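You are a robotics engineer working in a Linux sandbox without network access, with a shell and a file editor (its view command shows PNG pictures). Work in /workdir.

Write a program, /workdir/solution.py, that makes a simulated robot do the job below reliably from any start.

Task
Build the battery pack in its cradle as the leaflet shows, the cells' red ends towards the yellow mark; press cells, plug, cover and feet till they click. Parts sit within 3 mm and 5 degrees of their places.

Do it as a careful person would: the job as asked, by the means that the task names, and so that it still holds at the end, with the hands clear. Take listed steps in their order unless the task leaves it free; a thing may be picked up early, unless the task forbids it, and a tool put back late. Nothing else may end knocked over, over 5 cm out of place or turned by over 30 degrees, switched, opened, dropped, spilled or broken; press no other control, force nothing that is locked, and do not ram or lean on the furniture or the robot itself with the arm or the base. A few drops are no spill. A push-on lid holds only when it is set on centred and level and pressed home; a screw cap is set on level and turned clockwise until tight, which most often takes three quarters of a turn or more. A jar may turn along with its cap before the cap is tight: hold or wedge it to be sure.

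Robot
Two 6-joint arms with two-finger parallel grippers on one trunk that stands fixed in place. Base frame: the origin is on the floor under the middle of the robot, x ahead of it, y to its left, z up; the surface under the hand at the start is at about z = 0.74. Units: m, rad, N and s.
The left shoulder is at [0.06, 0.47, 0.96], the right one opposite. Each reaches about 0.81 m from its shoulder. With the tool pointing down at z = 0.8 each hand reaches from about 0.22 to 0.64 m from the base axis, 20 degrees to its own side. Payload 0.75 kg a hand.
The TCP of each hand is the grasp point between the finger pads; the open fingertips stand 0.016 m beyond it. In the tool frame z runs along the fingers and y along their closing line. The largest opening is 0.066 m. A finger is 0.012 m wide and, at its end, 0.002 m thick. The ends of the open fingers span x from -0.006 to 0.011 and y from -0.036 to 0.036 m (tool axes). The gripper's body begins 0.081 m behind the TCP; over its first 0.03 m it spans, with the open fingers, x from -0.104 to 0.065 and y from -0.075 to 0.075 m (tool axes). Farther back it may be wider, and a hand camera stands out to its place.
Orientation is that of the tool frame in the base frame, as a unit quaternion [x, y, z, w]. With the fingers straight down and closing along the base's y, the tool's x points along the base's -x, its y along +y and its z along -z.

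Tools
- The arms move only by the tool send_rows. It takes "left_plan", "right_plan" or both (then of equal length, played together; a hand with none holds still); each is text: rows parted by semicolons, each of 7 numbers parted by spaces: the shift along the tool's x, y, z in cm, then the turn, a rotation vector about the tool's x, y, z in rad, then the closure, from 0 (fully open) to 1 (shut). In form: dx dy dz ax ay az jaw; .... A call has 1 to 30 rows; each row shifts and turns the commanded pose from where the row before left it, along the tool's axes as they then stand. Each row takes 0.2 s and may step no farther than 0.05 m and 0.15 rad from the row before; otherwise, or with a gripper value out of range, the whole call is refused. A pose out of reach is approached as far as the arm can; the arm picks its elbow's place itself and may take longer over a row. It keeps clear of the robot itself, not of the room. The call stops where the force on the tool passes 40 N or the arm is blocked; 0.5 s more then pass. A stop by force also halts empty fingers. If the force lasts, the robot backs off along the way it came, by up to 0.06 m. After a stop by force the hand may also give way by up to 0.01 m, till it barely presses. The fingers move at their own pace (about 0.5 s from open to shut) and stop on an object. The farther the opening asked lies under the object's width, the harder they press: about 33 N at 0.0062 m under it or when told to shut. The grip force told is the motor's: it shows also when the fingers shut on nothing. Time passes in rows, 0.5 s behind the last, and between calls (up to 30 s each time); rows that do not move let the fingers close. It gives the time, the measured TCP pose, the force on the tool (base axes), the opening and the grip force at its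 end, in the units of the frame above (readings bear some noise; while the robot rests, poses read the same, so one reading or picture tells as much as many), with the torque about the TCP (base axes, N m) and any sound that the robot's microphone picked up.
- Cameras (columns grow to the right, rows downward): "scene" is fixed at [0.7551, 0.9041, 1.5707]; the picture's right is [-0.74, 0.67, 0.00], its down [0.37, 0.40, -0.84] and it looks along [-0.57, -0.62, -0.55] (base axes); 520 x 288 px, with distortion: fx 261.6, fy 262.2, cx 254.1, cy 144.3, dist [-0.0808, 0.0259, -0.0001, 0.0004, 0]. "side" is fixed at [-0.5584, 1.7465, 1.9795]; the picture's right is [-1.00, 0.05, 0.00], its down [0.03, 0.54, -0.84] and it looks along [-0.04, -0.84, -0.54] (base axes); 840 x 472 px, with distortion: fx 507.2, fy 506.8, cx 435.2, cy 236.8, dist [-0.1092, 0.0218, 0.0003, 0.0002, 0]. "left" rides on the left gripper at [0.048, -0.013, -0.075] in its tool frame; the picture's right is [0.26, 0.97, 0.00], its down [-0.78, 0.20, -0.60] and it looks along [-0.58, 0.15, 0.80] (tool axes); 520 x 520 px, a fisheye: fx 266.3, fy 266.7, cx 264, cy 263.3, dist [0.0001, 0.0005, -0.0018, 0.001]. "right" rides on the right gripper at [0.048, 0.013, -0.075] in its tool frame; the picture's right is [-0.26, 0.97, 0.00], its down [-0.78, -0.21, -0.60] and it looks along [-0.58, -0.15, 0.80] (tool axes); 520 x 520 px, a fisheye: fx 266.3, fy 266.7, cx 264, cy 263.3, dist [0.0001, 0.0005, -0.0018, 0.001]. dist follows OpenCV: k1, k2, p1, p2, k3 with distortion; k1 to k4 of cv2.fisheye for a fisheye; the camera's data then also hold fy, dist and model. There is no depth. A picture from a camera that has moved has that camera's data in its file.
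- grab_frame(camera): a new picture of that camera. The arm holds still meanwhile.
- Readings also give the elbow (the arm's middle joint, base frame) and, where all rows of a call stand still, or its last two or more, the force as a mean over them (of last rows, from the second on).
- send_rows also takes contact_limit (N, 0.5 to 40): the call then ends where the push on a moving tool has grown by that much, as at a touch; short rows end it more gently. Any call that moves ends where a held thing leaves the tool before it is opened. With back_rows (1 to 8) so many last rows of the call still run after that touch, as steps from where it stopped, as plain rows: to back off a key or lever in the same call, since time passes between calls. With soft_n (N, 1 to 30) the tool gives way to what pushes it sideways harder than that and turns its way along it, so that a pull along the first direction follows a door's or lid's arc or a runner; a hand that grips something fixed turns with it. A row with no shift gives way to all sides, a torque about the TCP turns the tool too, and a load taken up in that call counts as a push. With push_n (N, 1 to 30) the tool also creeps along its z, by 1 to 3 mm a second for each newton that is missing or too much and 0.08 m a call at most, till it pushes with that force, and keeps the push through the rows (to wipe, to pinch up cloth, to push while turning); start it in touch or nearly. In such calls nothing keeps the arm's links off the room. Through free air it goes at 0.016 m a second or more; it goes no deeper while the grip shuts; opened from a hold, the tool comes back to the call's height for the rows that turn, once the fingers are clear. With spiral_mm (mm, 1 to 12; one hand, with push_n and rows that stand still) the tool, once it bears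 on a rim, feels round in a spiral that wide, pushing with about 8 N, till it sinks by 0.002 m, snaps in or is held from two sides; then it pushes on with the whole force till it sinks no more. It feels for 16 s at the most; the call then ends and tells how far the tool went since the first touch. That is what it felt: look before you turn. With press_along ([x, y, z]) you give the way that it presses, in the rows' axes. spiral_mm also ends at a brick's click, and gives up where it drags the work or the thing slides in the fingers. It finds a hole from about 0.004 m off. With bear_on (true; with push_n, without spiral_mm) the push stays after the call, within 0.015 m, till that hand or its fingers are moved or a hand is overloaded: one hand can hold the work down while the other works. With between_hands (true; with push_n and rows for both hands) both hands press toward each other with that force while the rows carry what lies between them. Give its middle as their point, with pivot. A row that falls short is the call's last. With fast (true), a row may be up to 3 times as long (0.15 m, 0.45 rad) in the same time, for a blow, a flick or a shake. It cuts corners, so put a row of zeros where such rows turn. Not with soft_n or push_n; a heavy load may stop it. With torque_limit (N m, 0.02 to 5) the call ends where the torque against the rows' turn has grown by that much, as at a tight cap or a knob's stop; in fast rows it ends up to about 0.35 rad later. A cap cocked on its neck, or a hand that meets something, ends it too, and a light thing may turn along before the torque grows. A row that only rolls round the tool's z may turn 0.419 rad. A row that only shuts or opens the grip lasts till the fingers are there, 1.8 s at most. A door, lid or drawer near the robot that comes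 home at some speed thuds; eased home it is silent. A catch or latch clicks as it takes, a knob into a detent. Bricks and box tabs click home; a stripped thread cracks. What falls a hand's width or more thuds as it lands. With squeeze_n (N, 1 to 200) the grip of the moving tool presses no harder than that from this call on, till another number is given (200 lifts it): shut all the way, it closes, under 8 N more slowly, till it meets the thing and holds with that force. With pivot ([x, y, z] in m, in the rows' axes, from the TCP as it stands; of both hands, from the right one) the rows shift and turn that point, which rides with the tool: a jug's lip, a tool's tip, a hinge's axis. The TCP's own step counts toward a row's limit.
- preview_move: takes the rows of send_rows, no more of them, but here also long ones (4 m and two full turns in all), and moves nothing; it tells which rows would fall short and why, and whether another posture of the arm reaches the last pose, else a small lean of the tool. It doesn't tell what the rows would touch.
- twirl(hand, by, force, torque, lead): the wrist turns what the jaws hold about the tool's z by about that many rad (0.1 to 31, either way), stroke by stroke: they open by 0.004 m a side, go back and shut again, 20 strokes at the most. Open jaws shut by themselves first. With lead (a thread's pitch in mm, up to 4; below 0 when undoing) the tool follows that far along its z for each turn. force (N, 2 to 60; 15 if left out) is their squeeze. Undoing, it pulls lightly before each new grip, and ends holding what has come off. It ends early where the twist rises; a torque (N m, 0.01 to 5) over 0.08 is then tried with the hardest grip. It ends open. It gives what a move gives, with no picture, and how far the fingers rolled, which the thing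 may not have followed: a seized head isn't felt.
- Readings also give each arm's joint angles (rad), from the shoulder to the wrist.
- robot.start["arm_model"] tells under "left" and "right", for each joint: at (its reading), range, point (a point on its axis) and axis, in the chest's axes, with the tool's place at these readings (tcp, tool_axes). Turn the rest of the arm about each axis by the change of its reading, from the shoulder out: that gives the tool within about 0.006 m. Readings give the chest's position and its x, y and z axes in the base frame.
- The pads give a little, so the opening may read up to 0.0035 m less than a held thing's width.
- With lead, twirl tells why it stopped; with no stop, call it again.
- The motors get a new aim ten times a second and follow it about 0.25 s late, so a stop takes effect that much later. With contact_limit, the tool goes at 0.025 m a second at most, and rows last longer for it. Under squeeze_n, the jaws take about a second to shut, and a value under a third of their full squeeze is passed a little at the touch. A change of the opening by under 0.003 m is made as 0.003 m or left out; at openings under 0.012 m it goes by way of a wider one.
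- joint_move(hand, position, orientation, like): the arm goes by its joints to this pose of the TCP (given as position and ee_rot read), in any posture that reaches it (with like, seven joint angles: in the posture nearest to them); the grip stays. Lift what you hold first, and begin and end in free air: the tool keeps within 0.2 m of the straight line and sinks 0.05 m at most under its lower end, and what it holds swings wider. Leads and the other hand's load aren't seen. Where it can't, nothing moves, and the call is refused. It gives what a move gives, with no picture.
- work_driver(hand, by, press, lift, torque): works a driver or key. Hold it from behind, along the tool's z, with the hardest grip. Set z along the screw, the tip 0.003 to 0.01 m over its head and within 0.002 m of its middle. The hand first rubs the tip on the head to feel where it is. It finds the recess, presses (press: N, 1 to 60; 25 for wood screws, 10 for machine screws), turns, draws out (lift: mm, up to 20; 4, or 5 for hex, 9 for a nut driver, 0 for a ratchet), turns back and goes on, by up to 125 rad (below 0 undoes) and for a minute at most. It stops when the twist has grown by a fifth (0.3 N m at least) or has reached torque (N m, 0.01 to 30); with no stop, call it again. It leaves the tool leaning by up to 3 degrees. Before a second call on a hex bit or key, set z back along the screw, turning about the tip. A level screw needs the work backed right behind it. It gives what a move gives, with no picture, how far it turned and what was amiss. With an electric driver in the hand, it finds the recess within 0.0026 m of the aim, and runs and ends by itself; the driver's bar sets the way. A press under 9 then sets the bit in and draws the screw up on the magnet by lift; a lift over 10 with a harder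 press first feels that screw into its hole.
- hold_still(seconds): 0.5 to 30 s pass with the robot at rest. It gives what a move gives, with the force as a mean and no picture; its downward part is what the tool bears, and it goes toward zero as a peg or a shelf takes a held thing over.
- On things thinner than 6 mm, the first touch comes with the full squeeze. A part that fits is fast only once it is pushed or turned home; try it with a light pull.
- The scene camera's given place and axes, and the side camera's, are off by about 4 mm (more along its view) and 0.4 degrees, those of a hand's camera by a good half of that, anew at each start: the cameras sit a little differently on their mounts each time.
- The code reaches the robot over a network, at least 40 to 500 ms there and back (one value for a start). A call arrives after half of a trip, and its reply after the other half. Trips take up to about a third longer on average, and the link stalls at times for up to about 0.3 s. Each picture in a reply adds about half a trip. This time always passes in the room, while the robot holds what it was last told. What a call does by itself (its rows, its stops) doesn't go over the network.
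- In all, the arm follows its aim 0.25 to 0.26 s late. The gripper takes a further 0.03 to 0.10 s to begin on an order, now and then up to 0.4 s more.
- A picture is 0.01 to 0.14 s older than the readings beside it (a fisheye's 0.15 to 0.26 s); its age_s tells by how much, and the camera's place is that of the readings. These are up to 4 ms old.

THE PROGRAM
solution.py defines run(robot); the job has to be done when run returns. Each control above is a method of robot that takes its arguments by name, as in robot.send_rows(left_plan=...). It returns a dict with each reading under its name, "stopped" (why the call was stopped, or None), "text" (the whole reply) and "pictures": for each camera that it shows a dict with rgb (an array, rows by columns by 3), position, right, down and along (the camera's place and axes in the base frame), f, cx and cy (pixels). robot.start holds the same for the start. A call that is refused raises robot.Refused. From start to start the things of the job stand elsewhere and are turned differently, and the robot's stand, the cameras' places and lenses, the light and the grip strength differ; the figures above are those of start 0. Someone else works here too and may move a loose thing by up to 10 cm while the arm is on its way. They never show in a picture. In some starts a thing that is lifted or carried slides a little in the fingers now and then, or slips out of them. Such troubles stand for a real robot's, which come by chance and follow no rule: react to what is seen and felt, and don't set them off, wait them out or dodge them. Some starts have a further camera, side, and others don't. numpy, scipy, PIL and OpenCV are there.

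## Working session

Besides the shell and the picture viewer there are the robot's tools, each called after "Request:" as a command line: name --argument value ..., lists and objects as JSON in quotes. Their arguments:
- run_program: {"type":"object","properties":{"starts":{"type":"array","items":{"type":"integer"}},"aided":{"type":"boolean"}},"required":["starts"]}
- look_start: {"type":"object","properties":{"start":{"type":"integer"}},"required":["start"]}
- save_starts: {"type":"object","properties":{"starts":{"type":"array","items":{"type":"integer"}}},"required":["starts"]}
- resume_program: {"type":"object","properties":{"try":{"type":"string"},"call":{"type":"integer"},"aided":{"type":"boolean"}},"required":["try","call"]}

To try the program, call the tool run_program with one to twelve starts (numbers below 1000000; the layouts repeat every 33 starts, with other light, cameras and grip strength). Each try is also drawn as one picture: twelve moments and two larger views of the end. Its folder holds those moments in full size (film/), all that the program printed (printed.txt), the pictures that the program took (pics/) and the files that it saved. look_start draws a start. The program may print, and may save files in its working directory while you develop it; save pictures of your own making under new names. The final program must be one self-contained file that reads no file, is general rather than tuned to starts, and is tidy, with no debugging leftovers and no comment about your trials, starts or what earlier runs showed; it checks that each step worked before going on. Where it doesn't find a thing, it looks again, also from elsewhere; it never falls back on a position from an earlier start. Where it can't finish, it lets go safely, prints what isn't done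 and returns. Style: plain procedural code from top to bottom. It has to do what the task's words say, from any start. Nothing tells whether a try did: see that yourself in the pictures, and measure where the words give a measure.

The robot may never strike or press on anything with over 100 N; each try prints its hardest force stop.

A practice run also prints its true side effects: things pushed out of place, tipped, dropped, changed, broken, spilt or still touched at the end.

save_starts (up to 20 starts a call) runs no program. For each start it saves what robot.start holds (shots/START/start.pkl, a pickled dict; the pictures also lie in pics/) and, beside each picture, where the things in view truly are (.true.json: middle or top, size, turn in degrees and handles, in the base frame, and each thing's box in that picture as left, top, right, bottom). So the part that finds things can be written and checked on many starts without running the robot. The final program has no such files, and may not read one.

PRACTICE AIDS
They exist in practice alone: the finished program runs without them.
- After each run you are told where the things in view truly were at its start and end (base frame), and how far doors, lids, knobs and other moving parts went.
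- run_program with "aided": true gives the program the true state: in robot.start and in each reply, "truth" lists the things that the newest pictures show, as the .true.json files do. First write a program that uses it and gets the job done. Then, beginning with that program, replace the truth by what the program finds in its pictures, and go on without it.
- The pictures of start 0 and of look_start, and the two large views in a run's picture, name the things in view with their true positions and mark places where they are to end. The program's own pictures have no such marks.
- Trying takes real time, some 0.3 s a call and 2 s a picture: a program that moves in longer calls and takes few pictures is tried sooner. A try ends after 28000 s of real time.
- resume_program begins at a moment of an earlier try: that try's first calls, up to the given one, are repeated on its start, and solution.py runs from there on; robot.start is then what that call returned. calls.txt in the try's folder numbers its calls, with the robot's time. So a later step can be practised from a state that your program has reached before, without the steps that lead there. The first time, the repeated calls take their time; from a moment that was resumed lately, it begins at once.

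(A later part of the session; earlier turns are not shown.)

```bash
cd /workdir && cat src/e_find.py
```

```text
# ---------------------------------------------------------------- finding things

# How each kind looks from above: the height of that view, then weighted patches (mm) of the colour layers.
PATTERNS = {
    'cradle': (6, [*((name, 1, (-135, 135, -38, 38)) for name in ('cream', 'green', 'red', 'yellow')),
                   ('cream', -0.3, (-135, 135, 46, 54)), ('cream', -0.3, (-135, 135, -54, -46)),
                   ('cream', -0.15, (143, 151, -38, 38)), ('cream', -0.15, (-151, -143, -38, 38))]),
    'holder': (4, [('blue', 1, (-120, 120, -44, 44))]),
    'shell': (5, [*((name, 0.7, (-108, 106, -27, 27)) for name in ('dark', 'green', 'red')),
                  ('yellow', 0.3, (112, 126, -25, 25)),
                  ('dark', -0.15, (-110, 110, 34, 42)), ('dark', -0.15, (-110, 110, -42, -34))]),
    'cover': (10, [('dark', 1, (-108, 108, -27, 27)),
                   ('dark', -0.2, (-110, 110, 38, 46)), ('dark', -0.2, (-110, 110, -46, -38)),
                   *((name, weight, (x, x + 12, -27, 27))
                     for name, weight in (('dark', -0.15), ('yellow', -0.5)) for x in (114, -126))]),
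    'cell': (10, [('green', 0.55, (-30, 19, -6, 6)), ('red', 0.45, (23, 31, -6, 6))]),
    'plug': (15, [('cream', 0.8, (-8, 8, -18, 18)), ('gold', 0.5, (-8, 8, -18, 18)),
                  ('cream', -0.25, (-26, -18, -20, 20)), ('cream', -0.25, (18, 26, -20, 20)),
                  ('cream', -0.25, (-10, 10, 28, 36)), ('cream', -0.25, (-10, 10, -36, -28))]),
    'foot': (12, [('level', 4, (-10, 10, -5, 5)),
                  ('level', -1.2, (-12, 12, 8, 11)), ('level', -1.2, (-12, 12, -11, -8)),
                  ('level', -0.8, (13, 16, -7, 7)), ('level', -0.8, (-16, -13, -7, 7)),
                  ('plain', 1, (-10, 10, -5, 5)), ('strange', -4, (-35, 35, -30, 30))]),
}
GRID = 2 * MM
BENCH_MIDDLE, BENCH_HALF = (0.5, -0.1), (0.32, 0.6)


def paint(image, places, points, value):
    """Fills the hull of the points in an image that lies on the grid of places."""
    step = places[0, 1, 0] - places[0, 0, 0]
    hull = cv2.convexHull(np.int32(np.round((points[:, :2] - places[0, 0, :2]) / step * 16)))
    cv2.fillConvexPoly(image, hull, value, cv2.LINE_8, 4)


def candidates(pictures, kind, middle, half, taken, count, level=TABLE):
    """The best places for a thing of that kind, apart from the things taken: (score, pose) each."""
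    height, patches = PATTERNS[kind]
    places = plane(middle, half, level + height * MM, GRID)
    names = sorted({name for name, _, _ in patches})
    maps, seen = evidence(pictures, places, names, taken)
    stack = np.dstack([maps[name] for name in names])
    size = int(max(np.hypot(max(np.abs(box[:2])), max(np.abs(box[2:]))) for _, _, box in patches) * MM / GRID) + 1
    stack = cv2.copyMakeBorder(stack, size, size, size, size, cv2.BORDER_CONSTANT)
    u, v = np.meshgrid(*[np.arange(-size, size + 1) * GRID / MM] * 2)
    best, angles = np.full(seen.shape, -9.0), np.zeros(seen.shape)
    for angle in np.arange(0, 360 if kind in ('shell', 'cell') else 180, 4 if size > 25 else 7.5) * DEG:
        x, y = u * np.cos(angle) + v * np.sin(angle), v * np.cos(angle) - u * np.sin(angle)
        kernel = np.zeros(u.shape + (len(names),), np.float32)
        for name, weight, (x0, x1, y0, y1) in patches:
            inside = np.clip(np.minimum.reduce([x - x0, x1 - x, y - y0, y1 - y]) * MM / GRID + 0.5, 0, 1)
            kernel[..., names.index(name)] += weight * inside / inside.sum()
        score = cv2.matchTemplate(stack, kernel, cv2.TM_CCORR)
        angles[score > best] = angle
        best = np.maximum(best, score)
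    found = []
    for _ in range(count):
        at = np.unravel_index(best.argmax(), best.shape)
        X = lying(*places[at][:2], level, angles[at])
        found.append((best[at], X))
        paint(best, places, apply(X, corners(np.add(SOLIDS[kind][0], [-5, 5] * 3))), -9)
    return found


def best_views(pictures, point, count):
    """The pictures that show the point from nearest."""
    views = [picture for picture in pictures
             if sample(picture['free'], pixels(picture, apply(inv(eye(picture)), point[None])))[0] > 0.99]
    return sorted(views, key=lambda picture: np.linalg.norm(eye(picture)[:3, 3] - point))[:count]


def upright(X):
    """A cell's pose, rolled so that its y is level."""
    y = unit(np.cross([0, 0, 1], X[:3, 0]))
    return pose(np.stack([X[:3, 0], y, np.cross(X[:3, 0], y)], 1), X[:3, 3])


def refit(pictures, kind, start, across, height, lean, boxes, radii=(7, 5, 3, 2, 2)):
    """Fits a thing that rests near start; the numbers are how far off that may be."""
    up = np.abs(start[2, :3]) > 0.7
    spread = np.r_[np.where(up, height, across), np.where(up, 12 * across, lean)]
    if kind == 'cell':
        spread[3] = 1e-5
    result = fit(pictures, SHAPES[kind], start, spread, boxes, radii, 1.2 if kind == 'foot' else 3.0)
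    if kind == 'cell':
        result['pose'] = upright(result['pose'])
    return result


def refit_askew(pictures, kind, start, boxes):
    """Fits a thing that may lie higher than start, and lean either way along its length."""
    lean = 0.25 if kind == 'cell' else 0.07
    starts = [shift(z=height) @ start @ pose(ry(turn))
              for height, turn in ((0, 0), (0.006, 0), (0.003, lean), (0.003, -lean))]
    results = [refit(pictures, kind, X, 0.004, 0.005, 0.2, boxes, (9, 7, 5, 3, 2, 2)) for X in starts]
    return max(results, key=lambda result: result['count'])


def clearly_better(usual, other):
    return other if other['count'] > 1.15 * usual['count'] + 3 else usual


def comb_score(picture, X):
    """How well the stripes that the picture shows lie where a plug at X has its comb."""
    score = 0.0
    y = np.linspace(-18.8, 18.8, 48, endpoint=False)
    lines = ([(8 * s, z, s, 0) for s in (1, -1) for z in (-7, -5, 0, 3, 6)]
             + [(x, 10 * s, 0, s) for s in (1, -1) for x in (-6, -3, 4, 6)])
    viewer = apply(inv(X), eye(picture)[:3, 3])
    for x, z, *normal in lines:
        at = pixels(picture, apply(inv(eye(picture)) @ X, np.c_[0 * y + x, y, 0 * y + z] * MM))
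        if unit(viewer - [x * MM, 0, z * MM])[::2] @ normal > 0.3 and sample(picture['free'], at).min() > 0.99:
            blue = sample(picture['smooth'], at)[:, 2]
            stripes = abs(np.mean((blue - blue.mean()) * np.exp(2j * np.pi * y / 4.7))) / (blue.mean() + 10)
            score += (stripes - 0.008) * (1 if x > 3 and z > -2 else -1)
    return score


def plug_pose(pictures, X, boxes):
    """Fits the plug, whose length lies along X's y, and tells from its comb which side is up."""
    options = []
    for turn, height in ((0, 10), (-90, 8)):
        start = lying(*X[:2, 3], X[2, 3] + height * MM, yaw_of(X)) @ pose(ry(turn * DEG))
        results = [refit([picture], 'plug', start, 0.004, 0.0012, 0.03, boxes) for picture in pictures]
        best = max(results, key=lambda result: result['count'])
        for flip in (np.eye(3), rx(np.pi), ry(np.pi), rz(np.pi)):
            score = sum(comb_score(picture, result['pose'] @ pose(flip)) + 0.25 * result['share']
                        for picture, result in zip(pictures, results))
            options.append(dict(best, pose=best['pose'] @ pose(flip), score=score))
    return max(options, key=lambda option: option['score'])


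def find_board(pictures):
    """Finds the board in the clips along either edge of the holder, or else in the shell, once it has been there."""
    starts = [holder['pose'] @ shift(0, 0.039 * side, 0.004) for holder in known('holder') for side in (1, -1)]
    results = [refit(best_views(pictures, X[:3, 3], 3), 'board', X, 0.003, 0.001, 0.02, others()) for X in starts]
    add_things('board', [(result['share'], result['pose']) for result in results if result['share'] > 0.4])
    for shell in known('shell') if missing('board') and 'board' in S['let go at'] else ():
        X = shell['pose'] @ BOARD_SEAT
        result = refit_askew(best_views(pictures, X[:3, 3], 4), 'board', X, others())
        add_things('board', [(1, result['pose'])] if result['share'] > 0.55 else [])


def foot_score(pictures, X):
    """Near 1 if X has an even top of about the bench's grey, a little pinker, and dark sides."""
    features = []
    for picture in pictures:
        at = lambda points: pixels(picture, apply(inv(eye(picture)) @ X, points))
        colour = lambda points: np.log(sample(picture['smooth'], at(points)) + 4).reshape(-1, 3)
        top = colour(plane((0, 0), (0.009, 0.0045), 0.012, 1.5 * MM))
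        ring = np.array([[0.028 * np.cos(a), 0.025 * np.sin(a), 0] for a in np.linspace(0, 2 * np.pi, 40)])
        bare = sample(layers(picture)['plain'] * picture['free'], at(ring)) > 0.5
        r, g, b = top.mean(0) - np.median(colour(ring)[bare] if bare.sum() > 3 else top, 0)
        viewer = apply(inv(X), eye(picture)[:3, 3])
        sides = [colour(np.array([side])).mean() - top.mean()
                 for side in MM * np.array([(12, 0, 6), (-12, 0, 6), (0, 7, 6), (0, -7, 6)])
                 if (viewer - side)[:2] @ unit(side[:2]) > 0.25 * viewer[2]]
        features.append([((r + b) / 2 - g - 0.011) / 0.01, (r - b - 0.006) / 0.022, (g + 0.05) / 0.09,
                         max(top.mean(1).std() - 0.025, 0) / 0.015, max(max(sides, default=-0.45) + 0.45, 0) / 0.15])
    return 1 - np.square(np.median(features, 0)).sum() / 10


LEAST_SCORE = {'cradle': 0.45, 'holder': 0.6, 'shell': 0.75, 'cover': 0.7, 'cell': 0.62, 'plug': 0.6, 'foot': 1.0}
MAY_LIE_HIGH = ('shell', 'cover', 'cell')
COUNT = {'holder': 1, 'shell': 1, 'cover': 1, 'cell': 6, 'board': 1, 'plug': 1, 'foot': 2}


def known(kind, placed=None):
    return [thing for thing in S['things'] if thing['kind'] == kind and placed in (None, thing['placed'])]


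def missing(kind):
    return COUNT[kind] - len(known(kind))


def follow_shell():
    """Puts the things that sit in the shell where the shell is."""
    for shell in known('shell'):
        for thing in S['things']:
            if 'seat' in thing and thing is not shell:
                thing['pose'] = shell['pose'] @ thing['seat']


def seat_frame(kind):
    """The frame in which the seats for that kind are given."""
    return known('cradle' if kind == 'shell' else 'shell')[0]['pose']


def mark_placed(thing, seat):
    thing.update(seat=seat, placed=True, pose=seat_frame(thing['kind']) @ seat)
    follow_shell()


def add_things(kind, results):
    """Takes the best of the fits, each a (score, pose), for the things that are missing."""
    for _, X in sorted(results, key=lambda result: -result[0]):
        if missing(kind) and all(np.linalg.norm((X - one['pose'])[:3, 3]) > 0.012 for one in known(kind)):
            S['things'].append({'kind': kind, 'pose': X, 'placed': False})


def find_on_bench(pictures, kind, middle, half):
    """Finds the things of that kind that lie on the bench, or not much higher."""
    flat = ('cradle', 'holder', 'shell', 'cover')
    taken = [thing for thing in S['things'] if thing['kind'] not in flat or kind in ('plug', 'foot') or
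             kind != 'cell' and thing['kind'] in flat[2:]]
    taken = [thing for thing in taken if kind != 'shell' or 'seat' not in thing]
    results = []
    for score, X in candidates(pictures, kind, middle, half, taken, missing(kind) + 2 + 28 * (kind == 'foot')):
        views = best_views(pictures, X[:3, 3], 3)
        if score < LEAST_SCORE[kind] or not views:
            continue
        if kind == 'plug':
            result = plug_pose(views, X, others())
        elif kind == 'cell':
            result = refit(views, kind, X @ shift(z=0.011), 0.004, 0.004, 0.12, others())
        else:
            radii = (9, 7, 5, 3, 2, 2) if kind in flat else (4, 3, 2, 2)
            result = refit(views, kind, X, 0.005, 0.0012, 0.01, others(), radii)
        if kind in MAY_LIE_HIGH and result['share'] < 0.75:
            result = clearly_better(result, refit_askew(views, kind, result['pose'], others()))
        if kind == 'foot':
            score = foot_score(best_views(pictures, X[:3, 3], 4), result['pose'])
        if result['share'] > (0.3 if kind == 'foot' else 0.4) and score > 0.5:
            results.append((score + 0.2 * result['share'], result['pose']))
    add_things(kind, results)


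def find_on_top(pictures, kind, middle, half):
    """Finds the things of that kind that have come to lie on top of others."""
    red_ends = [dict(thing, kind='red end') for thing in known('cell')]
    taken = red_ends if kind == 'cell' else known('shell', False) + known('cover')
    results = []
    for level in TABLE + np.arange(8, 33, 8) * MM:
        for score, X in candidates(pictures, kind, middle, half, taken, 4 if kind == 'cell' else 1, level):
            views = best_views(pictures, X[:3, 3], 4)
            if score > LEAST_SCORE[kind] and views:
                result = refit_askew(views, kind, X @ shift(z=0.009 * (kind == 'cell')), others())
                if result['share'] > 0.55 and result['count'] > 40:
                    results.append((result['count'] * result['share'], result['pose']))
    add_things(kind, results)


def find(pictures, kind, middle, half):
    """Adds to the known things those of that kind that are missing and show in this part of the bench."""
    if kind == 'board':
        find_board(pictures)
    elif missing(kind):
        find_on_bench(pictures, kind, middle, half)
    if missing(kind) and kind in MAY_LIE_HIGH:
        find_on_top(pictures, kind, middle, half)
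    follow_shell()


# ---------------------------------------------------------------- the room on the bench

MAP = plane((0.55, -0.05), (0.4, 0.7), TABLE, MM)
COARSE = MAP[::10, ::10]
TRUNK = (0.18, 0.91)  # the robot's own trunk reaches to this x, up to this z


def open_view(picture):
    """Mask of the pixels that show bench, floor or a known thing."""
    level = cv2.GaussianBlur(np.log(picture['smooth'].mean(2) + 4), (0, 0), 1.0)
    even = np.hypot(cv2.Sobel(level, -1, 1, 0), cv2.Sobel(level, -1, 0, 1)) < 0.11
    plain = np.uint8((layers(picture)['plain'] > 0.5) & even & (picture['free'] > 0))
    labels = cv2.connectedComponents(cv2.erode(plain, np.ones((3, 3), np.uint8)), connectivity=4)[1].astype(np.float32)
    middle = plane((0.42, -0.08), (0.14, 0.45), TABLE, 0.01)
    near = np.round(pixels(picture, apply(inv(eye(picture)), middle))).astype(int)
    near = labels[near[..., 1].clip(0, len(labels) - 1), near[..., 0].clip(0, labels.shape[1] - 1)]
    names, counts = np.unique(near[near > 0], return_counts=True)
    bench = cv2.dilate(np.uint8(np.isin(labels, names[counts > 8])), np.ones((7, 7), np.uint8))
    floor = cv2.morphologyEx(np.uint8(layers(picture)['floor'] > 0.3), cv2.MORPH_OPEN, np.ones((13, 13), np.uint8))
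    mask = bench | floor | covered(picture, S['things'], 10)
    return cv2.morphologyEx(mask, cv2.MORPH_CLOSE, np.ones((5, 5), np.uint8)) * picture['free']


def map_strangers(pictures):
    """How high things that are not part of the job may stand, and where the bench is bare."""
    levels = np.arange(0, 0.27, 0.015)
    points = COARSE[None] + (levels[:, None] * [0, 0, 1])[:, None, None]
    clear, seen = np.zeros(points.shape[:3], bool), np.zeros(COARSE.shape[:2], bool)
    for picture in pictures:
        at = pixels(picture, apply(inv(eye(picture)), points))
        clear |= sample(open_view(picture), at) > 0.5
        seen |= sample(picture['free'], at[0]) > 0.99
    heights = (np.cumprod(~clear, 0).sum(0) * 0.015 * seen * (COARSE[..., 0] > 0.27)).astype(np.float32)
    depth = cv2.distanceTransform(np.uint8((heights > 0) | ~seen & (COARSE[..., 0] > 0.42)), cv2.DIST_L2, 3) * 0.01
    wide = cv2.dilate(np.uint8(depth > 0.075), cv2.getStructuringElement(cv2.MORPH_ELLIPSE, (21, 21)))
    heights = np.minimum(heights, np.where(wide, 0.015 + 1.8 * depth, 0.135))  # wide things are leaning leaflets
    heights = cv2.dilate(heights, np.ones((3, 3), np.uint8))
    maps, shown = evidence(pictures, COARSE, ['plain'], S['things'])
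    bare = seen & (heights == 0) & ((maps['plain'] > 0.5) | ~shown | clear[0] & (COARSE[..., 0] > 0.42))
    for key, image in (('strangers', heights), ('bare', bare)):
        S[key] = np.repeat(np.repeat(np.pad(image, 1, 'edge'), 10, 0), 10, 1)[15:, 15:][:MAP.shape[0], :MAP.shape[1]]


# The shell in the cradle: flat, or with a side or an end up on the stops.
SHELL_TILTS = ([np.eye(4)] + [shift(0, -0.027 * s) @ pose(rx(6 * s * DEG)) @ shift(0, 0.029 * s) for s in (1, -1)]
               + [shift(-0.11 * e) @ pose(ry(-1.6 * e * DEG)) @ shift(0.11 * e) for e in (1, -1)])


def check_shell(pictures, shell):
    """Checks from several sides whether the shell lies flat in the cradle; if it is not there, it is forgotten."""
    mark_placed(shell, SHELL_SEAT)
    X, spread = shell['pose'], [0.002, 0.002, 0.002, 0.05, 0.015, 0.012]
    views, boxes = best_views(pictures, X[:3, 3], 5), others(*known('cradle'))
    results = [fit(views, shell_shape, X @ tilt, spread, boxes, (6, 4, 3, 2, 2)) for tilt in SHELL_TILTS]
    best = max(results, key=lambda result: result['count'])
    if best['share'] < 0.5:
        S['things'] = [thing for thing in S['things'] if thing is not shell]
    elif raised('shell', inv(X) @ best['pose']) > 0.004:
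        shell.update(pose=best['pose'], placed=False, checked=True)
        follow_shell()


def survey(pictures):
    """Finds all loose things anew, the shell too if it has come out of the cradle."""
    S['things'], S['doubt'] = [thing for thing in S['things'] if thing['placed'] or 'seat' in thing], False
    for shell in known('shell'):
        check_shell(pictures, shell)
    for kind in COUNT:
        find(pictures, kind, BENCH_MIDDLE, BENCH_HALF)
    map_strangers(pictures)


def height_map(*but):
    """How high everything stands over the bench, but for the things given and what they hold."""
    heights = np.where(MAP[..., 0] < TRUNK[0] - 0.012, np.float32(TRUNK[1] - TABLE - 0.015), S['strangers'])
    if any(one and one['kind'] == 'shell' for one in but):
        but += tuple(thing for thing in S['things'] if 'seat' in thing)
    boxes = [apply(thing['pose'], corners(box)) for thing in S['things'] if not any(thing is one for one in but)
             for box in SOLIDS[thing['kind']]]
    own = np.zeros_like(heights)
    for points in sorted(boxes, key=lambda points: points[:, 2].max()):
        paint(own, MAP, points, points[:, 2].max() - TABLE)
    return np.maximum(heights, own)
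```

```bash
cd /workdir && cat src/a_base.py; cat dev/trace.py; cat edit1.py; cat off.py
```

```text
"""Builds the battery pack: shell, six cells, board, plug, cover and two feet, in the leaflet's order.

The arms calibrate themselves on the cradle. Every part is then found in the hand cameras, measured
again in the fingers, brought over its seat, pressed home and checked in a last picture.
Poses are 4 x 4 matrices; lengths are in metres unless a name or comment says otherwise.
"""
import cv2
import numpy as np
from scipy.spatial.transform import Rotation

HANDS = ('left', 'right')
SIDE = {'left': 1, 'right': -1}
OTHER = {'left': 'right', 'right': 'left'}
MM = 0.001
DEG = np.pi / 180
TABLE = 0.74
WIDEST = 0.066

S = {}  # everything that the program knows; filled by run()


# ---------------------------------------------------------------- poses

def rx(a):
    return np.array([[1, 0, 0], [0, np.cos(a), -np.sin(a)], [0, np.sin(a), np.cos(a)]])


def ry(a):
    return np.array([[np.cos(a), 0, np.sin(a)], [0, 1, 0], [-np.sin(a), 0, np.cos(a)]])


def rz(a):
    return np.array([[np.cos(a), -np.sin(a), 0], [np.sin(a), np.cos(a), 0], [0, 0, 1]])


def rot(vector):
    return cv2.Rodrigues(np.array(vector, float))[0]


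def rotvec(R):
    return Rotation.from_matrix(R).as_rotvec()


def pose(R=np.eye(3), p=(0, 0, 0)):
    M = np.eye(4)
    M[:3, :3], M[:3, 3] = R, p
    return M


def shift(x=0.0, y=0.0, z=0.0):
    return pose(p=(x, y, z))


def inv(M):
    return pose(M[:3, :3].T, -M[:3, :3].T @ M[:3, 3])


def apply(M, points):
    return np.asarray(points, float) @ M[:3, :3].T + M[:3, 3]


def twist(x):
    return pose(rot(x[3:]), x[:3])


def untwist(M):
    return np.r_[M[:3, 3], rotvec(M[:3, :3])]


def yaw_of(M):
    return np.arctan2(M[1, 0], M[0, 0])


def wrap(a):
    return (a + np.pi) % (2 * np.pi) - np.pi


def unit(v):
    return v / (np.linalg.norm(v, axis=-1, keepdims=True) + 1e-12)


def orthonormal(R):
    u, _, v = np.linalg.svd(R)
    return u @ v


def lying(x, y, z, yaw):
    return pose(rz(yaw), (x, y, z))


# ---------------------------------------------------------------- the arms

DOWN = np.diag([-1.0, 1.0, -1.0])
FLANGE = ry(-np.pi / 2) @ DOWN
UPPER_ARM, ELBOW_BEND, FOREARM, HAND_LENGTH = 0.30585, 0.19595, 0.3, 0.1998
REACH = 0.602  # shoulder to wrist, with the elbow still a little bent
SHOULDER_STOP = 1.22
# Friction holds a joint while its aim leads it by something between these two angles.
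BAND = np.array([[-2.7, -46, -12, -2.7, -6, -3], [2.7, -5, 2.5, 2.7, 1, 3]]) * 1e-3
SAG = np.array([-0.08, -0.035])  # how these change for the shoulder, per m that the wrist is farther out than 0.5 m
STIFFNESS = np.array([80.0, 210.0, 260.0, 60.0, 80.0, 30.0])  # N m per rad


def shoulder(hand):
    return np.array([0.06, 0.47 * SIDE[hand], 0.96])


def forward(hand, q):
    """Tool pose and Jacobian at the six joint angles q."""
    base = shoulder(hand)
    A = rz(q[0])
    elbow = base + (A @ ry(q[1] + ELBOW_BEND))[:, 2] * UPPER_ARM
    B = A @ ry(q[1] + q[2] - np.pi / 2)
    wrist = elbow + B[:, 0] * FOREARM
    C = B @ rx(q[3])
    D = C @ ry(q[4])
    R = D @ rx(q[5]) @ FLANGE
    p = wrist + R[:, 2] * HAND_LENGTH
    axes = np.array([A[:, 2], A[:, 1], A[:, 1], B[:, 0], C[:, 1], D[:, 0]])
    arms = p - np.array([base, base, elbow, wrist, wrist, wrist])
    return pose(R, p), np.hstack([np.cross(axes, arms), axes]).T


def wrist_of(hand, poses):
    return poses[..., :3, 3] - poses[..., :3, 2] * HAND_LENGTH - shoulder(hand)


def joints(hand, M):
    """Joint angles for a tool pose, with the elbow up."""
    w = wrist_of(hand, M)
    bend = np.arccos(np.clip((w @ w - UPPER_ARM ** 2 - FOREARM ** 2) / (2 * UPPER_ARM * FOREARM), -1, 1))
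    lean = np.arctan2(np.hypot(w[0], w[1]), w[2])
    lean -= np.arctan2(FOREARM * np.sin(bend), UPPER_ARM + FOREARM * np.cos(bend))
    q = [np.arctan2(w[1], w[0]), lean - ELBOW_BEND, bend + ELBOW_BEND]
    W = (rz(q[0]) @ ry(q[1] + q[2] - np.pi / 2)).T @ M[:3, :3] @ FLANGE.T
    return np.array(q + [np.arctan2(W[1, 0], -W[2, 0]), np.arccos(np.clip(W[0, 0], -1, 1)),
                         np.arctan2(W[0, 1], W[0, 2])])


def read_pose(hand):
    reading = S['reading']
    return pose(Rotation.from_quat(reading[hand + '_ee_rot']).as_matrix(), reading[hand + '_position'])


def true_pose(hand, as_read):
    return forward(hand, joints(hand, as_read) + S['offsets'][hand])[0]


def tool(hand):
    """Where the tool truly is."""
    return true_pose(hand, read_pose(hand))


def opening(hand):
    return S['reading'][hand + '_gripper_width']


def slack(hand, poses):
    """How much farther out the wrist could go before the arm is stretched or the shoulder nears its stop."""
    x, y, z = np.moveaxis(wrist_of(hand, poses), -1, 0)
    lean = SHOULDER_STOP - 0.02 + ELBOW_BEND + S['offsets'][hand][1]
    drop = np.clip(UPPER_ARM * np.cos(lean) - z, 0, FOREARM)
    return np.minimum(np.sqrt(np.maximum(REACH ** 2 - z ** 2, 0.01)),
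                      UPPER_ARM * np.sin(lean) + np.sqrt(FOREARM ** 2 - drop ** 2)) - np.hypot(x, y)


def in_reach(hand, M):
    q = joints(hand, M)
    return slack(hand, M) > 0.017 and abs(q[3]) < 1.3 and 0.3 < q[4] < 2.1 and abs(q[5]) < 2.88 and q[2] < 2.6


def pulled_in(hand, M, margin=0.002):
    """The pose, drawn towards the shoulder as far as is needed to leave that much slack."""
    return shift(*unit(wrist_of(hand, M)[:2]) * min(slack(hand, M) - margin, 0)) @ M


def read_joints(hand):
    return joints(hand, read_pose(hand))


def call(control, **arguments):
    """Calls one of the robot's controls, keeps its readings and counts the clicks. A refusal counts as a stop."""
    try:
        reply = control(**arguments)
    except S['robot'].Refused as reason:
        return {'stopped': f'refused: {reason}'}
    S['reading'].update(reply)
    heard = ' '.join(line for line in reply.get('text', '').split('\n') if line.startswith('heard'))
    S['clicks'] += heard.count('snap') + heard.count('click') - heard.count('pop')  # a pop is a catch that has let go
    return reply


def send(paths, **options):
    """Plays the aims in paths (hand: list of poses); returns the last reply."""
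    steps = {}
    for hand, path in paths.items():
        steps[hand] = []
        for aim in path:
            step = untwist(inv(S['aim'][hand]) @ aim)
            count = int(max(np.linalg.norm(step[:3]) / 0.049, np.linalg.norm(step[3:]) / 0.147)) + 1
            parts = [twist(step * i / count) for i in range(count + 1)]
            steps[hand] += [untwist(inv(a) @ b) for a, b in zip(parts, parts[1:])]
            S['aim'][hand] = aim
    count = max(len(rows) for rows in steps.values())
    for first in range(0, count, 30):
        plans = {}
        for hand, rows in steps.items():
            rows = (rows + [np.zeros(6)] * (count - len(rows)))[first:first + 30]
            plans[hand + '_plan'] = '; '.join(
                ' '.join('%.5f' % v for v in [*row[:3] * 100, *row[3:], 1 - S['jaw'][hand] / WIDEST]) for row in rows)
        reply = call(S['robot'].send_rows, **plans, **options)
        if reply['stopped']:
            S['slipped'] |= 'left the tool' in reply['stopped']
            S['aim'].update({hand: read_pose(hand) for hand in paths})
            break
    return reply


def route(hand, start, end, pace):
    """Poses from start to end along a line, turning the way that the wrist's roll allows."""
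    turn = joints(hand, end) - joints(hand, start)
    spin = Rotation.from_matrix(end[:3, :3] @ start[:3, :3].T).as_quat()
    spin = turn[0] - turn[5] + wrap(2 * np.arctan2(spin[2], spin[3]) - turn[0] + turn[5])
    tilt = rotvec(start[:3, :3].T @ rz(-spin) @ end[:3, :3])
    line = end[:3, 3] - start[:3, 3]
    count = int(max(np.linalg.norm(line) / pace, (abs(spin) + np.linalg.norm(tilt)) / 0.13)) + 1
    margin = np.clip(min(slack(hand, start), slack(hand, end)), -0.001, 0.006)
    return [pulled_in(hand, pose(rz(spin * t) @ start[:3, :3] @ rot(tilt * t), start[:3, 3] + line * t), margin)
            for t in np.arange(1, count + 1) / count]


def band_at(hand, q):
    band = S['band'][hand].copy()
    band[:, 1] += SAG * (UPPER_ARM * np.sin(q[1] + ELBOW_BEND) + FOREARM * np.sin(q[1] + q[2]) - 0.5)
    return band


def aim_for(hand, q, lead):
    """The aim under which the joints come to rest at q; lead is 1 for a rising joint, -1 for a falling one."""
    low, high = band_at(hand, q)
    q = q + (low + high) / 2 + lead * (high - low) / 2
    q[1], q[2] = min(q[1], SHOULDER_STOP - 0.008), max(q[2], ELBOW_BEND + 0.1)
    return forward(hand, q)[0]


def aims(hand, targets, pace):
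    """The aims that bring the tool through the true poses in targets, with friction allowed for."""
    now, here = read_joints(hand), tool(hand)
    low, high = band_at(hand, now)
    lead = np.clip((2 * (joints(hand, S['aim'][hand]) - now) - low - high) / (high - low), -1, 1)
    path = []
    for target in targets:
        for M in route(hand, here, target, pace):
            goal = joints(hand, M) - S['offsets'][hand]
            before, lead = lead, np.clip(lead + (goal - now) / 0.0015, -1, 1)
            if abs(lead[1] - before[1]) > 0.7:
                path.append(aim_for(hand, now, lead))
            path.append(aim_for(hand, goal, lead))
            now, here = goal, M
    S['goal'][hand] = now, lead
    return path + path[-1:]


def learn_friction(hand):
    """Shifts the friction band by part of what the last move in free air has missed."""
    goal, lead = S['goal'][hand]
    miss = np.clip(goal - read_joints(hand), -0.015, 0.015)
    band = S['band'][hand] + 0.45 * miss
    band[:, 1] += 0.35 * miss[1] * lead[1] * np.array([-1, 1])
    S['band'][hand] = np.clip(band, BAND - 0.03, BAND + 0.03)
    S['band'][hand][0, 1] = min(S['band'][hand][0, 1], S['band'][hand][1, 1] - 0.02)


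def move(hand, *targets, pace=0.035, free=True):
    """Moves the tool through the poses; tells whether it was not stopped. Free means that it should touch nothing."""
    if send({hand: aims(hand, targets, pace)})['stopped']:
        return False
    if free and np.linalg.norm((forward(hand, S['goal'][hand][0])[0] - read_pose(hand))[:3, 3]) > 0.022:
        anchor(hand)
        return not send({hand: aims(hand, targets[-1:], pace)})['stopped']
    if free:
        learn_friction(hand)
    return True


def move_both(targets):
    if not send({hand: aims(hand, targets[hand], 0.035) for hand in HANDS})['stopped']:
        for hand in HANDS:
            learn_friction(hand)


def push(hand, force, rows=4, sink=0.0):
    """Bears on what lies under the tool with a force (base axes), rising over some rows."""
    q = read_joints(hand)
    J = forward(hand, q + S['offsets'][hand])[1]
    way = np.linalg.solve(J, np.r_[unit(np.array(force, float)), 0, 0, 0])
    load = J[:3].T @ force / STIFFNESS + way * sink
    path = [aim_for(hand, q + load * i / rows, np.tanh(way * 2)) for i in range(1, rows + 1)]
    return send({hand: path + path[-1:]})


def feel_round(hand):
    """Bears down and feels round in a spiral, till what the tool holds sinks in."""
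    down = S['aim'][hand][:3, :3].T @ [0, 0, -1]
    send({hand: [S['aim'][hand]] * 2}, push_n=10, spiral_mm=3, press_along=down.tolist())
    anchor(hand)


def relax(hand):
    """Takes the load off the joints without moving them."""
    return send({hand: [aim_for(hand, read_joints(hand), np.zeros(6))]})


def set_jaw(hand, width, **options):
    S['jaw'][hand] = float(np.clip(width, 0, WIDEST))
    return send({hand: [S['aim'][hand]] * 2}, **options)


def anchor(hand):
    """Gives the arm a known aim that holds it where it stands; an arm that falls short or seeks drops its aim."""
    M = aim_for(hand, read_joints(hand), np.zeros(6))
    reply = call(S['robot'].joint_move, hand=hand, position=M[:3, 3].tolist(),
                 orientation=Rotation.from_matrix(M[:3, :3]).as_quat().tolist())
    S['aim'][hand] = read_pose(hand) if reply['stopped'] else M


import pickle, time, traceback
np.set_printoptions(linewidth=200, suppress=True, precision=1)
LOG, FITS, TRUTH, EVENTS, CUR = [], [], [], [], {}
LIMIT = [8, 16]
NOTES = open('notes.txt', 'w')
def note(*a):
    print(f"[{S['reading']['t']:.0f}|{len(LOG) - 1}]", *a, file=NOTES, flush=True)
    if a[0] in ('PUT', 'SURVEY', 'TIPS', '  STOP', 'ANCHOR'): EVENTS.append({'PUT': lambda: a[1][:2] + '+-'[not a[2]], 'SURVEY': lambda: 'S' + a[1], 'TIPS': lambda: 'tips' + '+-'[not a[1]], '  STOP': lambda: 'slip' if 'left the' in a[1] else 'STOP', 'ANCHOR': lambda: 'anchor'}[a[0]]())
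_look = look
def look(hand):
    raw = call(S['robot'].grab_frame, camera=hand)
    if 'heard' in raw.get('text', ''): note('  SAID (look)', [l for l in raw['text'].split('\n') if 'heard' in l])
    p = prepare(hand, raw['pictures'][hand], opening(hand))
    p['index'] = len(LOG)
    LOG.append({k: v for k, v in p.items() if k not in ('smooth', 'free', 'rgb')})
    LOG[-1].update(t=S['reading']['t'], truth=raw.get('truth'), things=[dict(t) for t in S.get('things', [])])
    return p
_fit = fit
def fit(pictures, shape, start, spread, boxes=(), *a, **k):
    r = _fit(pictures, shape, start, spread, boxes, *a, **k)
    o = shape(apply(inv(r['pose']), eye(pictures[0])[:3, 3])).astype(np.float32) if len(pictures) == 1 else None
    FITS.append(dict(r, pics=[p.get('index') for p in pictures], outline=o, start=start, spread=spread, boxes=boxes))
    return r
def six(M): return untwist(M) * [1000, 1000, 1000, 1 / DEG, 1 / DEG, 1 / DEG]
def lean(M): return int(np.degrees(np.arccos(min(1, -M[2, 2]))))
_plan = plan_seating
def plan_seating(things, seats, park=False):
    p = _plan(things, seats, park)
    if np.isfinite(p['cost']):
        note('PLAN', things[0]['kind'], p['hand'], 'spot' if p['spot'] else f"seat{p['seat']}", f"cost {p['cost']:.1f} lean", lean(p['from'] @ p['grasp']), lean(p['to'] @ p['grasp']), 'from', p['from'][:3, 3] * 1000, 'to', p['to'][:3, 3] * 1000)
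    else: note('PLAN', things[0]['kind'], 'none')
    return p
_track = track
def track(picture, thing):
    before = thing['pose']; n = len(FITS)
    ok = _track(picture, thing)
    r = max(FITS[n:], key=lambda r: r['count'])
    note(' track', ok, six(inv(before) @ r['pose']), r['count'], f"{r['share']:.2f}")
    return ok
_grip = measure_grip
def measure_grip(picture, thing):
    before = thing['grip']; n = len(FITS)
    ok = _grip(picture, thing)
    note(' grip', ok, six(inv(before) @ thing['grip']), [(f['count'], round(float(f['share']), 2)) for f in FITS[n:]], f"w {picture['opening'] * 1000:.1f}")
    return ok
_station = measure_station
def measure_station(picture, kind, held=None):
    n = len(FITS); before = seat_frame(kind)
    r = _station(picture, kind, held)
    CUR['station'] = before if r is None else r
    if r is None: EVENTS.append('GONE')
    note(' station', None if r is None else six(inv(before) @ r), 'play', six(inv(before) @ seat_frame(kind))[[0, 1, 5]], [(f['count'], round(float(f['share']), 2)) for f in FITS[n:]])
    return r
_settle = settle
def settle(hand, goal, *a, **k):
    r = _settle(hand, goal, *a, **k)
    e = tool(hand) @ inv(goal)
    note(' settle', (tool(hand)[:3, 3] - goal[:3, 3]) * 1000, rotvec(e[:3, :3]) / DEG)
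    return r
_send = send
def send(paths, **options):
    r = _send(paths, **options)
    if r['stopped']: note('  FELT' if 'push_n' in options else '  STOP', r['stopped'][:170])
    if 'heard: pop' in r.get('text', ''): EVENTS.append('POP')
    for line in r.get('text', '').split('\n'):
        if not line.startswith(('t:', 'left', 'right', 'chest', 'stopped', 'stops so')) and 'stops so far' not in line: note('  SAID', line[:150])
    return r
_push = push
def push(hand, force, *a, **k):
    r = _push(hand, force, *a, **k)
    if CUR.get('seat') is not None:
        t = CUR['plan']['thing']; F = inv(CUR['station'])
        at = (tool(hand) @ t['grip'])[:3, 3] if opening(hand) > 0.005 or t['kind'] == 'board' else apply(tool(hand), TIP.mean(0))
        note('  push', -force[2], (apply(F, at) - CUR['seat'][:3, 3]) * 1000, r[hand + '_wrist_force'][2])
    return r
_take = take
def take(plan):
    CUR['plan'] = plan; CUR['seat'] = None
    r = _take(plan)
    note('TAKE', r, apply(inv(plan['thing']['grip']), TIP).round(4).ravel() * 1000 if r else '')
    return r
_lower = lower_into_seat
def lower_into_seat(hand, thing, seat):
    CUR['seat'] = seat; c = S['clicks']
    r = _lower(hand, thing, seat); note('LOWER', r, 'clicks', S['clicks'] - c); return r
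_feel = feel_round
def feel_round(hand):
    _feel(hand); t = CUR['plan']['thing']; EVENTS.append('spiral')
    note('  push', 'spiral', (apply(inv(CUR['station']), (tool(hand) @ t['grip'])[:3, 3]) - CUR['seat'][:3, 3]) * 1000, 0)
_offset = offset_from_seat
def offset_from_seat(*a):
    r = _offset(*a); note(' offset', None if r is None else six(r), FITS[-1]['count'], f"{FITS[-1]['share']:.2f}"); return r
_tips = press_with_fingertips
def press_with_fingertips(*a):
    r = _tips(*a); note('TIPS', r); return r
_put = put_in
def put_in(plan, seat):
    _put(plan, seat); r = plan['thing']['placed']; note('PUT', plan['thing']['kind'], r)
    CUR['bad'] = CUR.get('bad', 0) + (not r)
    if CUR['bad'] > LIMIT[0]: raise Exception('too many bad puts')
    return r
MOVES = []
_learn = learn_friction
def learn_friction(hand):
    goal, lead = S['goal'][hand]
    MOVES.append(dict(hand=hand, t=S['reading']['t'], goal=goal, lead=lead, aim=joints(hand, S['aim'][hand]), read=read_joints(hand), band=S['band'][hand].copy(), w=opening(hand), jaw=S['jaw'][hand]))
    _learn(hand)
_jaw = set_jaw
def set_jaw(hand, width, **k):
    r = _jaw(hand, width, **k)
    if width > 0: note(' jaw', f"{width * 1000:.1f} {opening(hand) * 1000:.1f}")
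    if width > 0.024 and opening(hand) < S['jaw'][hand] - 0.0015: EVENTS.append('stall')
    return r
_anchor = anchor
def anchor(hand):
    if LOG: note('ANCHOR', hand, tool(hand)[:3, 3] * 1000)
    _anchor(hand)
_inspect = inspect
def inspect(thing):
    r = _inspect(thing); note('INSPECT', r, [t['pose'][2, :3] for t in known(thing['kind'])]); return r
_survey = survey
def survey(pictures):
    _survey(pictures)
    note('SURVEY', ''.join(str(len(known(k))) for k in COUNT) + ('' if known('shell', True) or not any('seat' in t for t in S['things']) else 'out'))
    CUR['surveys'] = CUR.get('surveys', 0) + 1
    if CUR['surveys'] > LIMIT[1]: raise Exception('too many surveys')
_closely = search_closely
def search_closely(kind):
    _closely(kind); note('CLOSELY', kind, missing(kind)); EVENTS.append('close' + '+-'[missing(kind) > 0])
_top = find_on_top
def find_on_top(pictures, kind, *a):
    n = missing(kind); _top(pictures, kind, *a); note('ONTOP', kind, n, missing(kind), S['things'][-1]['pose'][:3, 3] * 1000); EVENTS.append('top' + '+-'[missing(kind) == n])
_home = press_home
def press_home(picture, thing, seat):
    CUR['plan'] = dict(CUR.get('plan', {}), thing=thing); CUR['seat'] = seat
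    r = _home(picture, thing, seat); note('HOME', r, thing['placed']); return r
_run = run
def run(robot):
    try: _run(robot)
    except Exception: traceback.print_exc(file=__import__('sys').stdout)
    finally:
        keep = {k: S[k] for k in S if k not in ('robot', 'reading')}
        pickle.dump(dict(pics=LOG, fits=FITS, S=keep, moves=MOVES), open('log.pkl', 'wb'))
        print(' '.join(EVENTS), 'clicks', S['clicks'], 'cpu', round(time.process_time()))
import re
def sub(f, a, b, n=1):
    s = open('src/' + f).read()
    assert s.count(a) >= 1, (f, a)
    assert n == 0 or s.count(a) == n, (f, a, s.count(a))
    open('src/' + f, 'w').write(s.replace(a, b))
from lib import *
import lib, pickle, glob
from tools_view import save, grid
np.set_printoptions(linewidth=200, suppress=True, precision=2)
def load_run(path, prepare=True):
    d = pickle.load(open(path + '/log.pkl', 'rb'))
    S.clear(); S.update(d['S'])
    files = [f for f in sorted(glob.glob(path + '/pics/*.png'), key=lambda f: int(f.split('/')[-1].split('_')[0])) if ('left' in f or 'right' in f) and '/000_' not in f]
    for p, f in zip(d['pics'], files[-len(d['pics']):]):
        if 'rgb' not in p: p['rgb'] = cv2.imread(f)[..., ::-1].copy()
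    for p in d['pics'] if prepare else ():
        p['smooth'] = cv2.GaussianBlur(p['rgb'].astype(np.float32), (0, 0), 0.7)
        p['free'] = free_view(p)
    return d
def gam(im, g=0.5):
    return (255 * (np.clip(im, 0, 255) / 255.0) ** g).astype(np.uint8)
def ortho(p, frame, hx, hy, step, g=1.0, ticks=10, gain=1.0):
    """hx, hy, step in mm; y is up"""
    x, y = np.meshgrid(np.arange(-hx, hx + 1e-9, step), np.arange(hy, -hy - 1e-9, -step))
    at = pixels(p, apply(inv(eye(p)) @ frame, np.dstack([x, y, 0 * x]) * MM)).astype(np.float32)
    im = gam(cv2.remap(p['rgb'], at, None, cv2.INTER_CUBIC) * gain, g)
    if ticks:
        for t in np.arange(-(hx // ticks) * ticks, hx + 1e-9, ticks):
            u = int(round((t + hx) / step)); cv2.line(im, (u, 0), (u, 14 if t == 0 else 6), (255, 0, 0), 1); cv2.line(im, (u, im.shape[0] - 7), (u, im.shape[0]), (255, 0, 0), 1)
        for t in np.arange(-(hy // ticks) * ticks, hy + 1e-9, ticks):
            v = int(round((hy - t) / step)); cv2.line(im, (0, v), (14 if t == 0 else 6, v), (255, 0, 0), 1); cv2.line(im, (im.shape[1] - 7, v), (im.shape[1], v), (255, 0, 0), 1)
    return im
def overlay(p, X, outline, scale=2, g=1.0, crop=None, agree=None, im=None):
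    im = cv2.resize(gam(p['rgb'], g), None, fx=scale, fy=scale, interpolation=cv2.INTER_CUBIC) if im is None else im
    at = (pixels(p, apply(inv(eye(p)) @ X, outline[:, :3])) + 0.5) * scale - 0.5
    for i, a in enumerate(at):
        c = (0, 255, 255) if agree is None or agree[i] else (255, 0, 255)
        cv2.circle(im, (int(a[0] * 16), int(a[1] * 16)), 12, c, -1, cv2.LINE_AA, 4)
    if crop:
        c = at.mean(0).astype(int); h = crop * scale // 2
        im = np.pad(im, ((h, h), (h, h), (0, 0)))[max(c[1], 0):max(c[1], 0) + 2 * h, max(c[0], 0):max(c[0], 0) + 2 * h]
    return im
def bundle(P, make, params, X, sig_p=2.0, tie=(0.5 * MM, 0.15 * DEG), rounds=(8, 6, 4, 3, 2, 2, 2), common=(0.02, 0.02, 0.002, 0.02, 0.02, 0.1), any_sign=False, least=3.0, boxes=lambda X: ()):
    """make(params dict, viewer) -> outline. Returns params, common pose, per-picture poses"""
    names = list(params); v = np.array([params[n] for n in names], float); v0 = v.copy(); X0 = X.copy()
    n = len(v); E = np.zeros((len(P), 6))
    sp = np.array([sig_p[k] for k in names]) if isinstance(sig_p, dict) else np.full(n, sig_p)
    for radius in rounds:
        N = n + 6 + 6 * len(P)
        pr = np.r_[sp, common, np.tile([tie[0]] * 3 + [tie[1]] * 3, len(P))] ** -2.0
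        H = np.diag(pr); g = pr * np.r_[v - v0, untwist(inv(X0) @ X), E.ravel()]; res = []
        for i, p in enumerate(P):
            Xi = X @ twist(E[i]); cam = eye(p); M = inv(cam) @ Xi; viewer = apply(inv(Xi), cam[:3, 3])
            o = make(dict(zip(names, v)), viewer)
            keep = ~hidden(apply(Xi, o[:, :3]), cam[:3, 3], boxes(Xi))
            found, normal, st, iv = find_edges(p, M, o, radius)
            f = lambda pts: ((pixels(p, pts) - found) * normal).sum(1)
            pts = apply(M, o[:, :3]); miss = f(pts)
            slope = np.stack([f(pts + d * 1e-5) - miss for d in M[:3, :3].T], 1) / 1e-5
            J = np.zeros((len(o), N)); Jp = np.hstack([slope, np.cross(o[:, :3], slope)])
            J[:, n:n + 6] = Jp; J[:, n + 6 + 6 * i:n + 12 + 6 * i] = Jp
            for k in range(n):
                for dlt in (1e-3, -1e-3):
                    w = v.copy(); w[k] += dlt; o2 = make(dict(zip(names, w)), viewer)
                    if o2.shape == o.shape: J[:, k] = (f(apply(M, o2[:, :3])) - miss) / dlt; break
            w = keep * iv * np.clip(st / least - 1, 0, 1) / (1 + (miss / (0.3 * radius)) ** 2) ** 2 / (0.45 * radius) ** 2
            H += J.T @ (J * w[:, None]); g += J.T @ (w * miss); res += list(miss[(w > 0) & (np.abs(miss) < 2)])
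        st = -np.linalg.solve(H, g); v = v + st[:n]; X = X @ twist(st[n:n + 6]); E += st[n + 6:].reshape(-1, 6)
    sd = np.sqrt(np.diag(np.linalg.inv(H)))[:n]
    print({k: f'{a:.2f}±{b:.2f}' for k, a, b in zip(names, v, sd)}, 'rms', round(float(np.std(res)), 2), len(res), 'pose', X[:3, 3] * 1000, rotvec(X[:3, :3]) / DEG)
    print('scatter', E.std(0) * np.r_[[1000] * 3, [1 / DEG] * 3])
    return dict(zip(names, v)), X, [X @ twist(e) for e in E]
def stack(P, Xs, frame, hx, hy, step, near=60, g=0.6, gain=1.5, ticks=5):
    acc = 0; ws = 1e-9
    x, y = np.meshgrid(np.arange(-hx, hx + 1e-9, step), np.arange(hy, -hy - 1e-9, -step))
    for p, X in zip(P, Xs):
        L = apply(frame, np.dstack([x, y, 0 * x]) * MM); v = apply(inv(X), eye(p)[:3, 3])
        at = pixels(p, apply(inv(eye(p)) @ X, L)).astype(np.float32)
        w = cv2.remap(p['free'], at, None, cv2.INTER_LINEAR) * np.exp(-(np.linalg.norm(L[..., :2] - v[:2], axis=-1) / MM / near) ** 4)
        acc = acc + cv2.remap(p['rgb'].astype(np.float32), at, None, cv2.INTER_CUBIC) * w[..., None]; ws = ws + w
    im = gam(acc / ws[..., None] * gain, g)
    for t in np.arange(-(hx // ticks) * ticks, hx + 1e-9, ticks):
        u = int(round((t + hx) / step)); cv2.line(im, (u, 0), (u, 14 if t == 0 else 6), (255, 0, 0), 1); cv2.line(im, (u, im.shape[0] - 7), (u, im.shape[0]), (255, 0, 0), 1)
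    for t in np.arange(-(hy // ticks) * ticks, hy + 1e-9, ticks):
        v = int(round((hy - t) / step)); cv2.line(im, (0, v), (14 if t == 0 else 6, v), (255, 0, 0), 1); cv2.line(im, (im.shape[1] - 7, v), (im.shape[1], v), (255, 0, 0), 1)
    return im
def plot(series, w=480, h=260, title='', dots=False, ylim=None):
    im = np.full((h, w, 3), 255, np.uint8)
    xs = np.concatenate([s[0] for s in series]); ys = np.concatenate([s[1] for s in series])
    x0, x1 = xs.min(), xs.max(); y0, y1 = ylim or (ys.min(), ys.max())
    f = lambda x, y: (int(30 + (x - x0) / (x1 - x0 + 1e-9) * (w - 40)), int(h - 15 - (y - y0) / (y1 - y0 + 1e-9) * (h - 35)))
    if y0 < 0 < y1: cv2.line(im, f(x0, 0), f(x1, 0), (200, 200, 200))
    if x0 < 0 < x1: cv2.line(im, f(0, y0), f(0, y1), (200, 200, 200))
    for (x, y), c in zip(series, [(0, 0, 0), (220, 0, 0), (0, 0, 230), (0, 160, 0), (200, 0, 200), (0, 170, 170)] * 3):
        pts = [f(a, b) for a, b in zip(x, y)]
        if dots:
            for p in pts: cv2.circle(im, p, 2, c, -1)
        else: cv2.polylines(im, [np.int32(pts)], False, c, 1, cv2.LINE_AA)
    cv2.putText(im, f'{title} y {y0:.1f}..{y1:.1f} x {x0:.1f}..{x1:.1f}', (30, 12), 0, 0.42, (0, 0, 0))
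    return im
```

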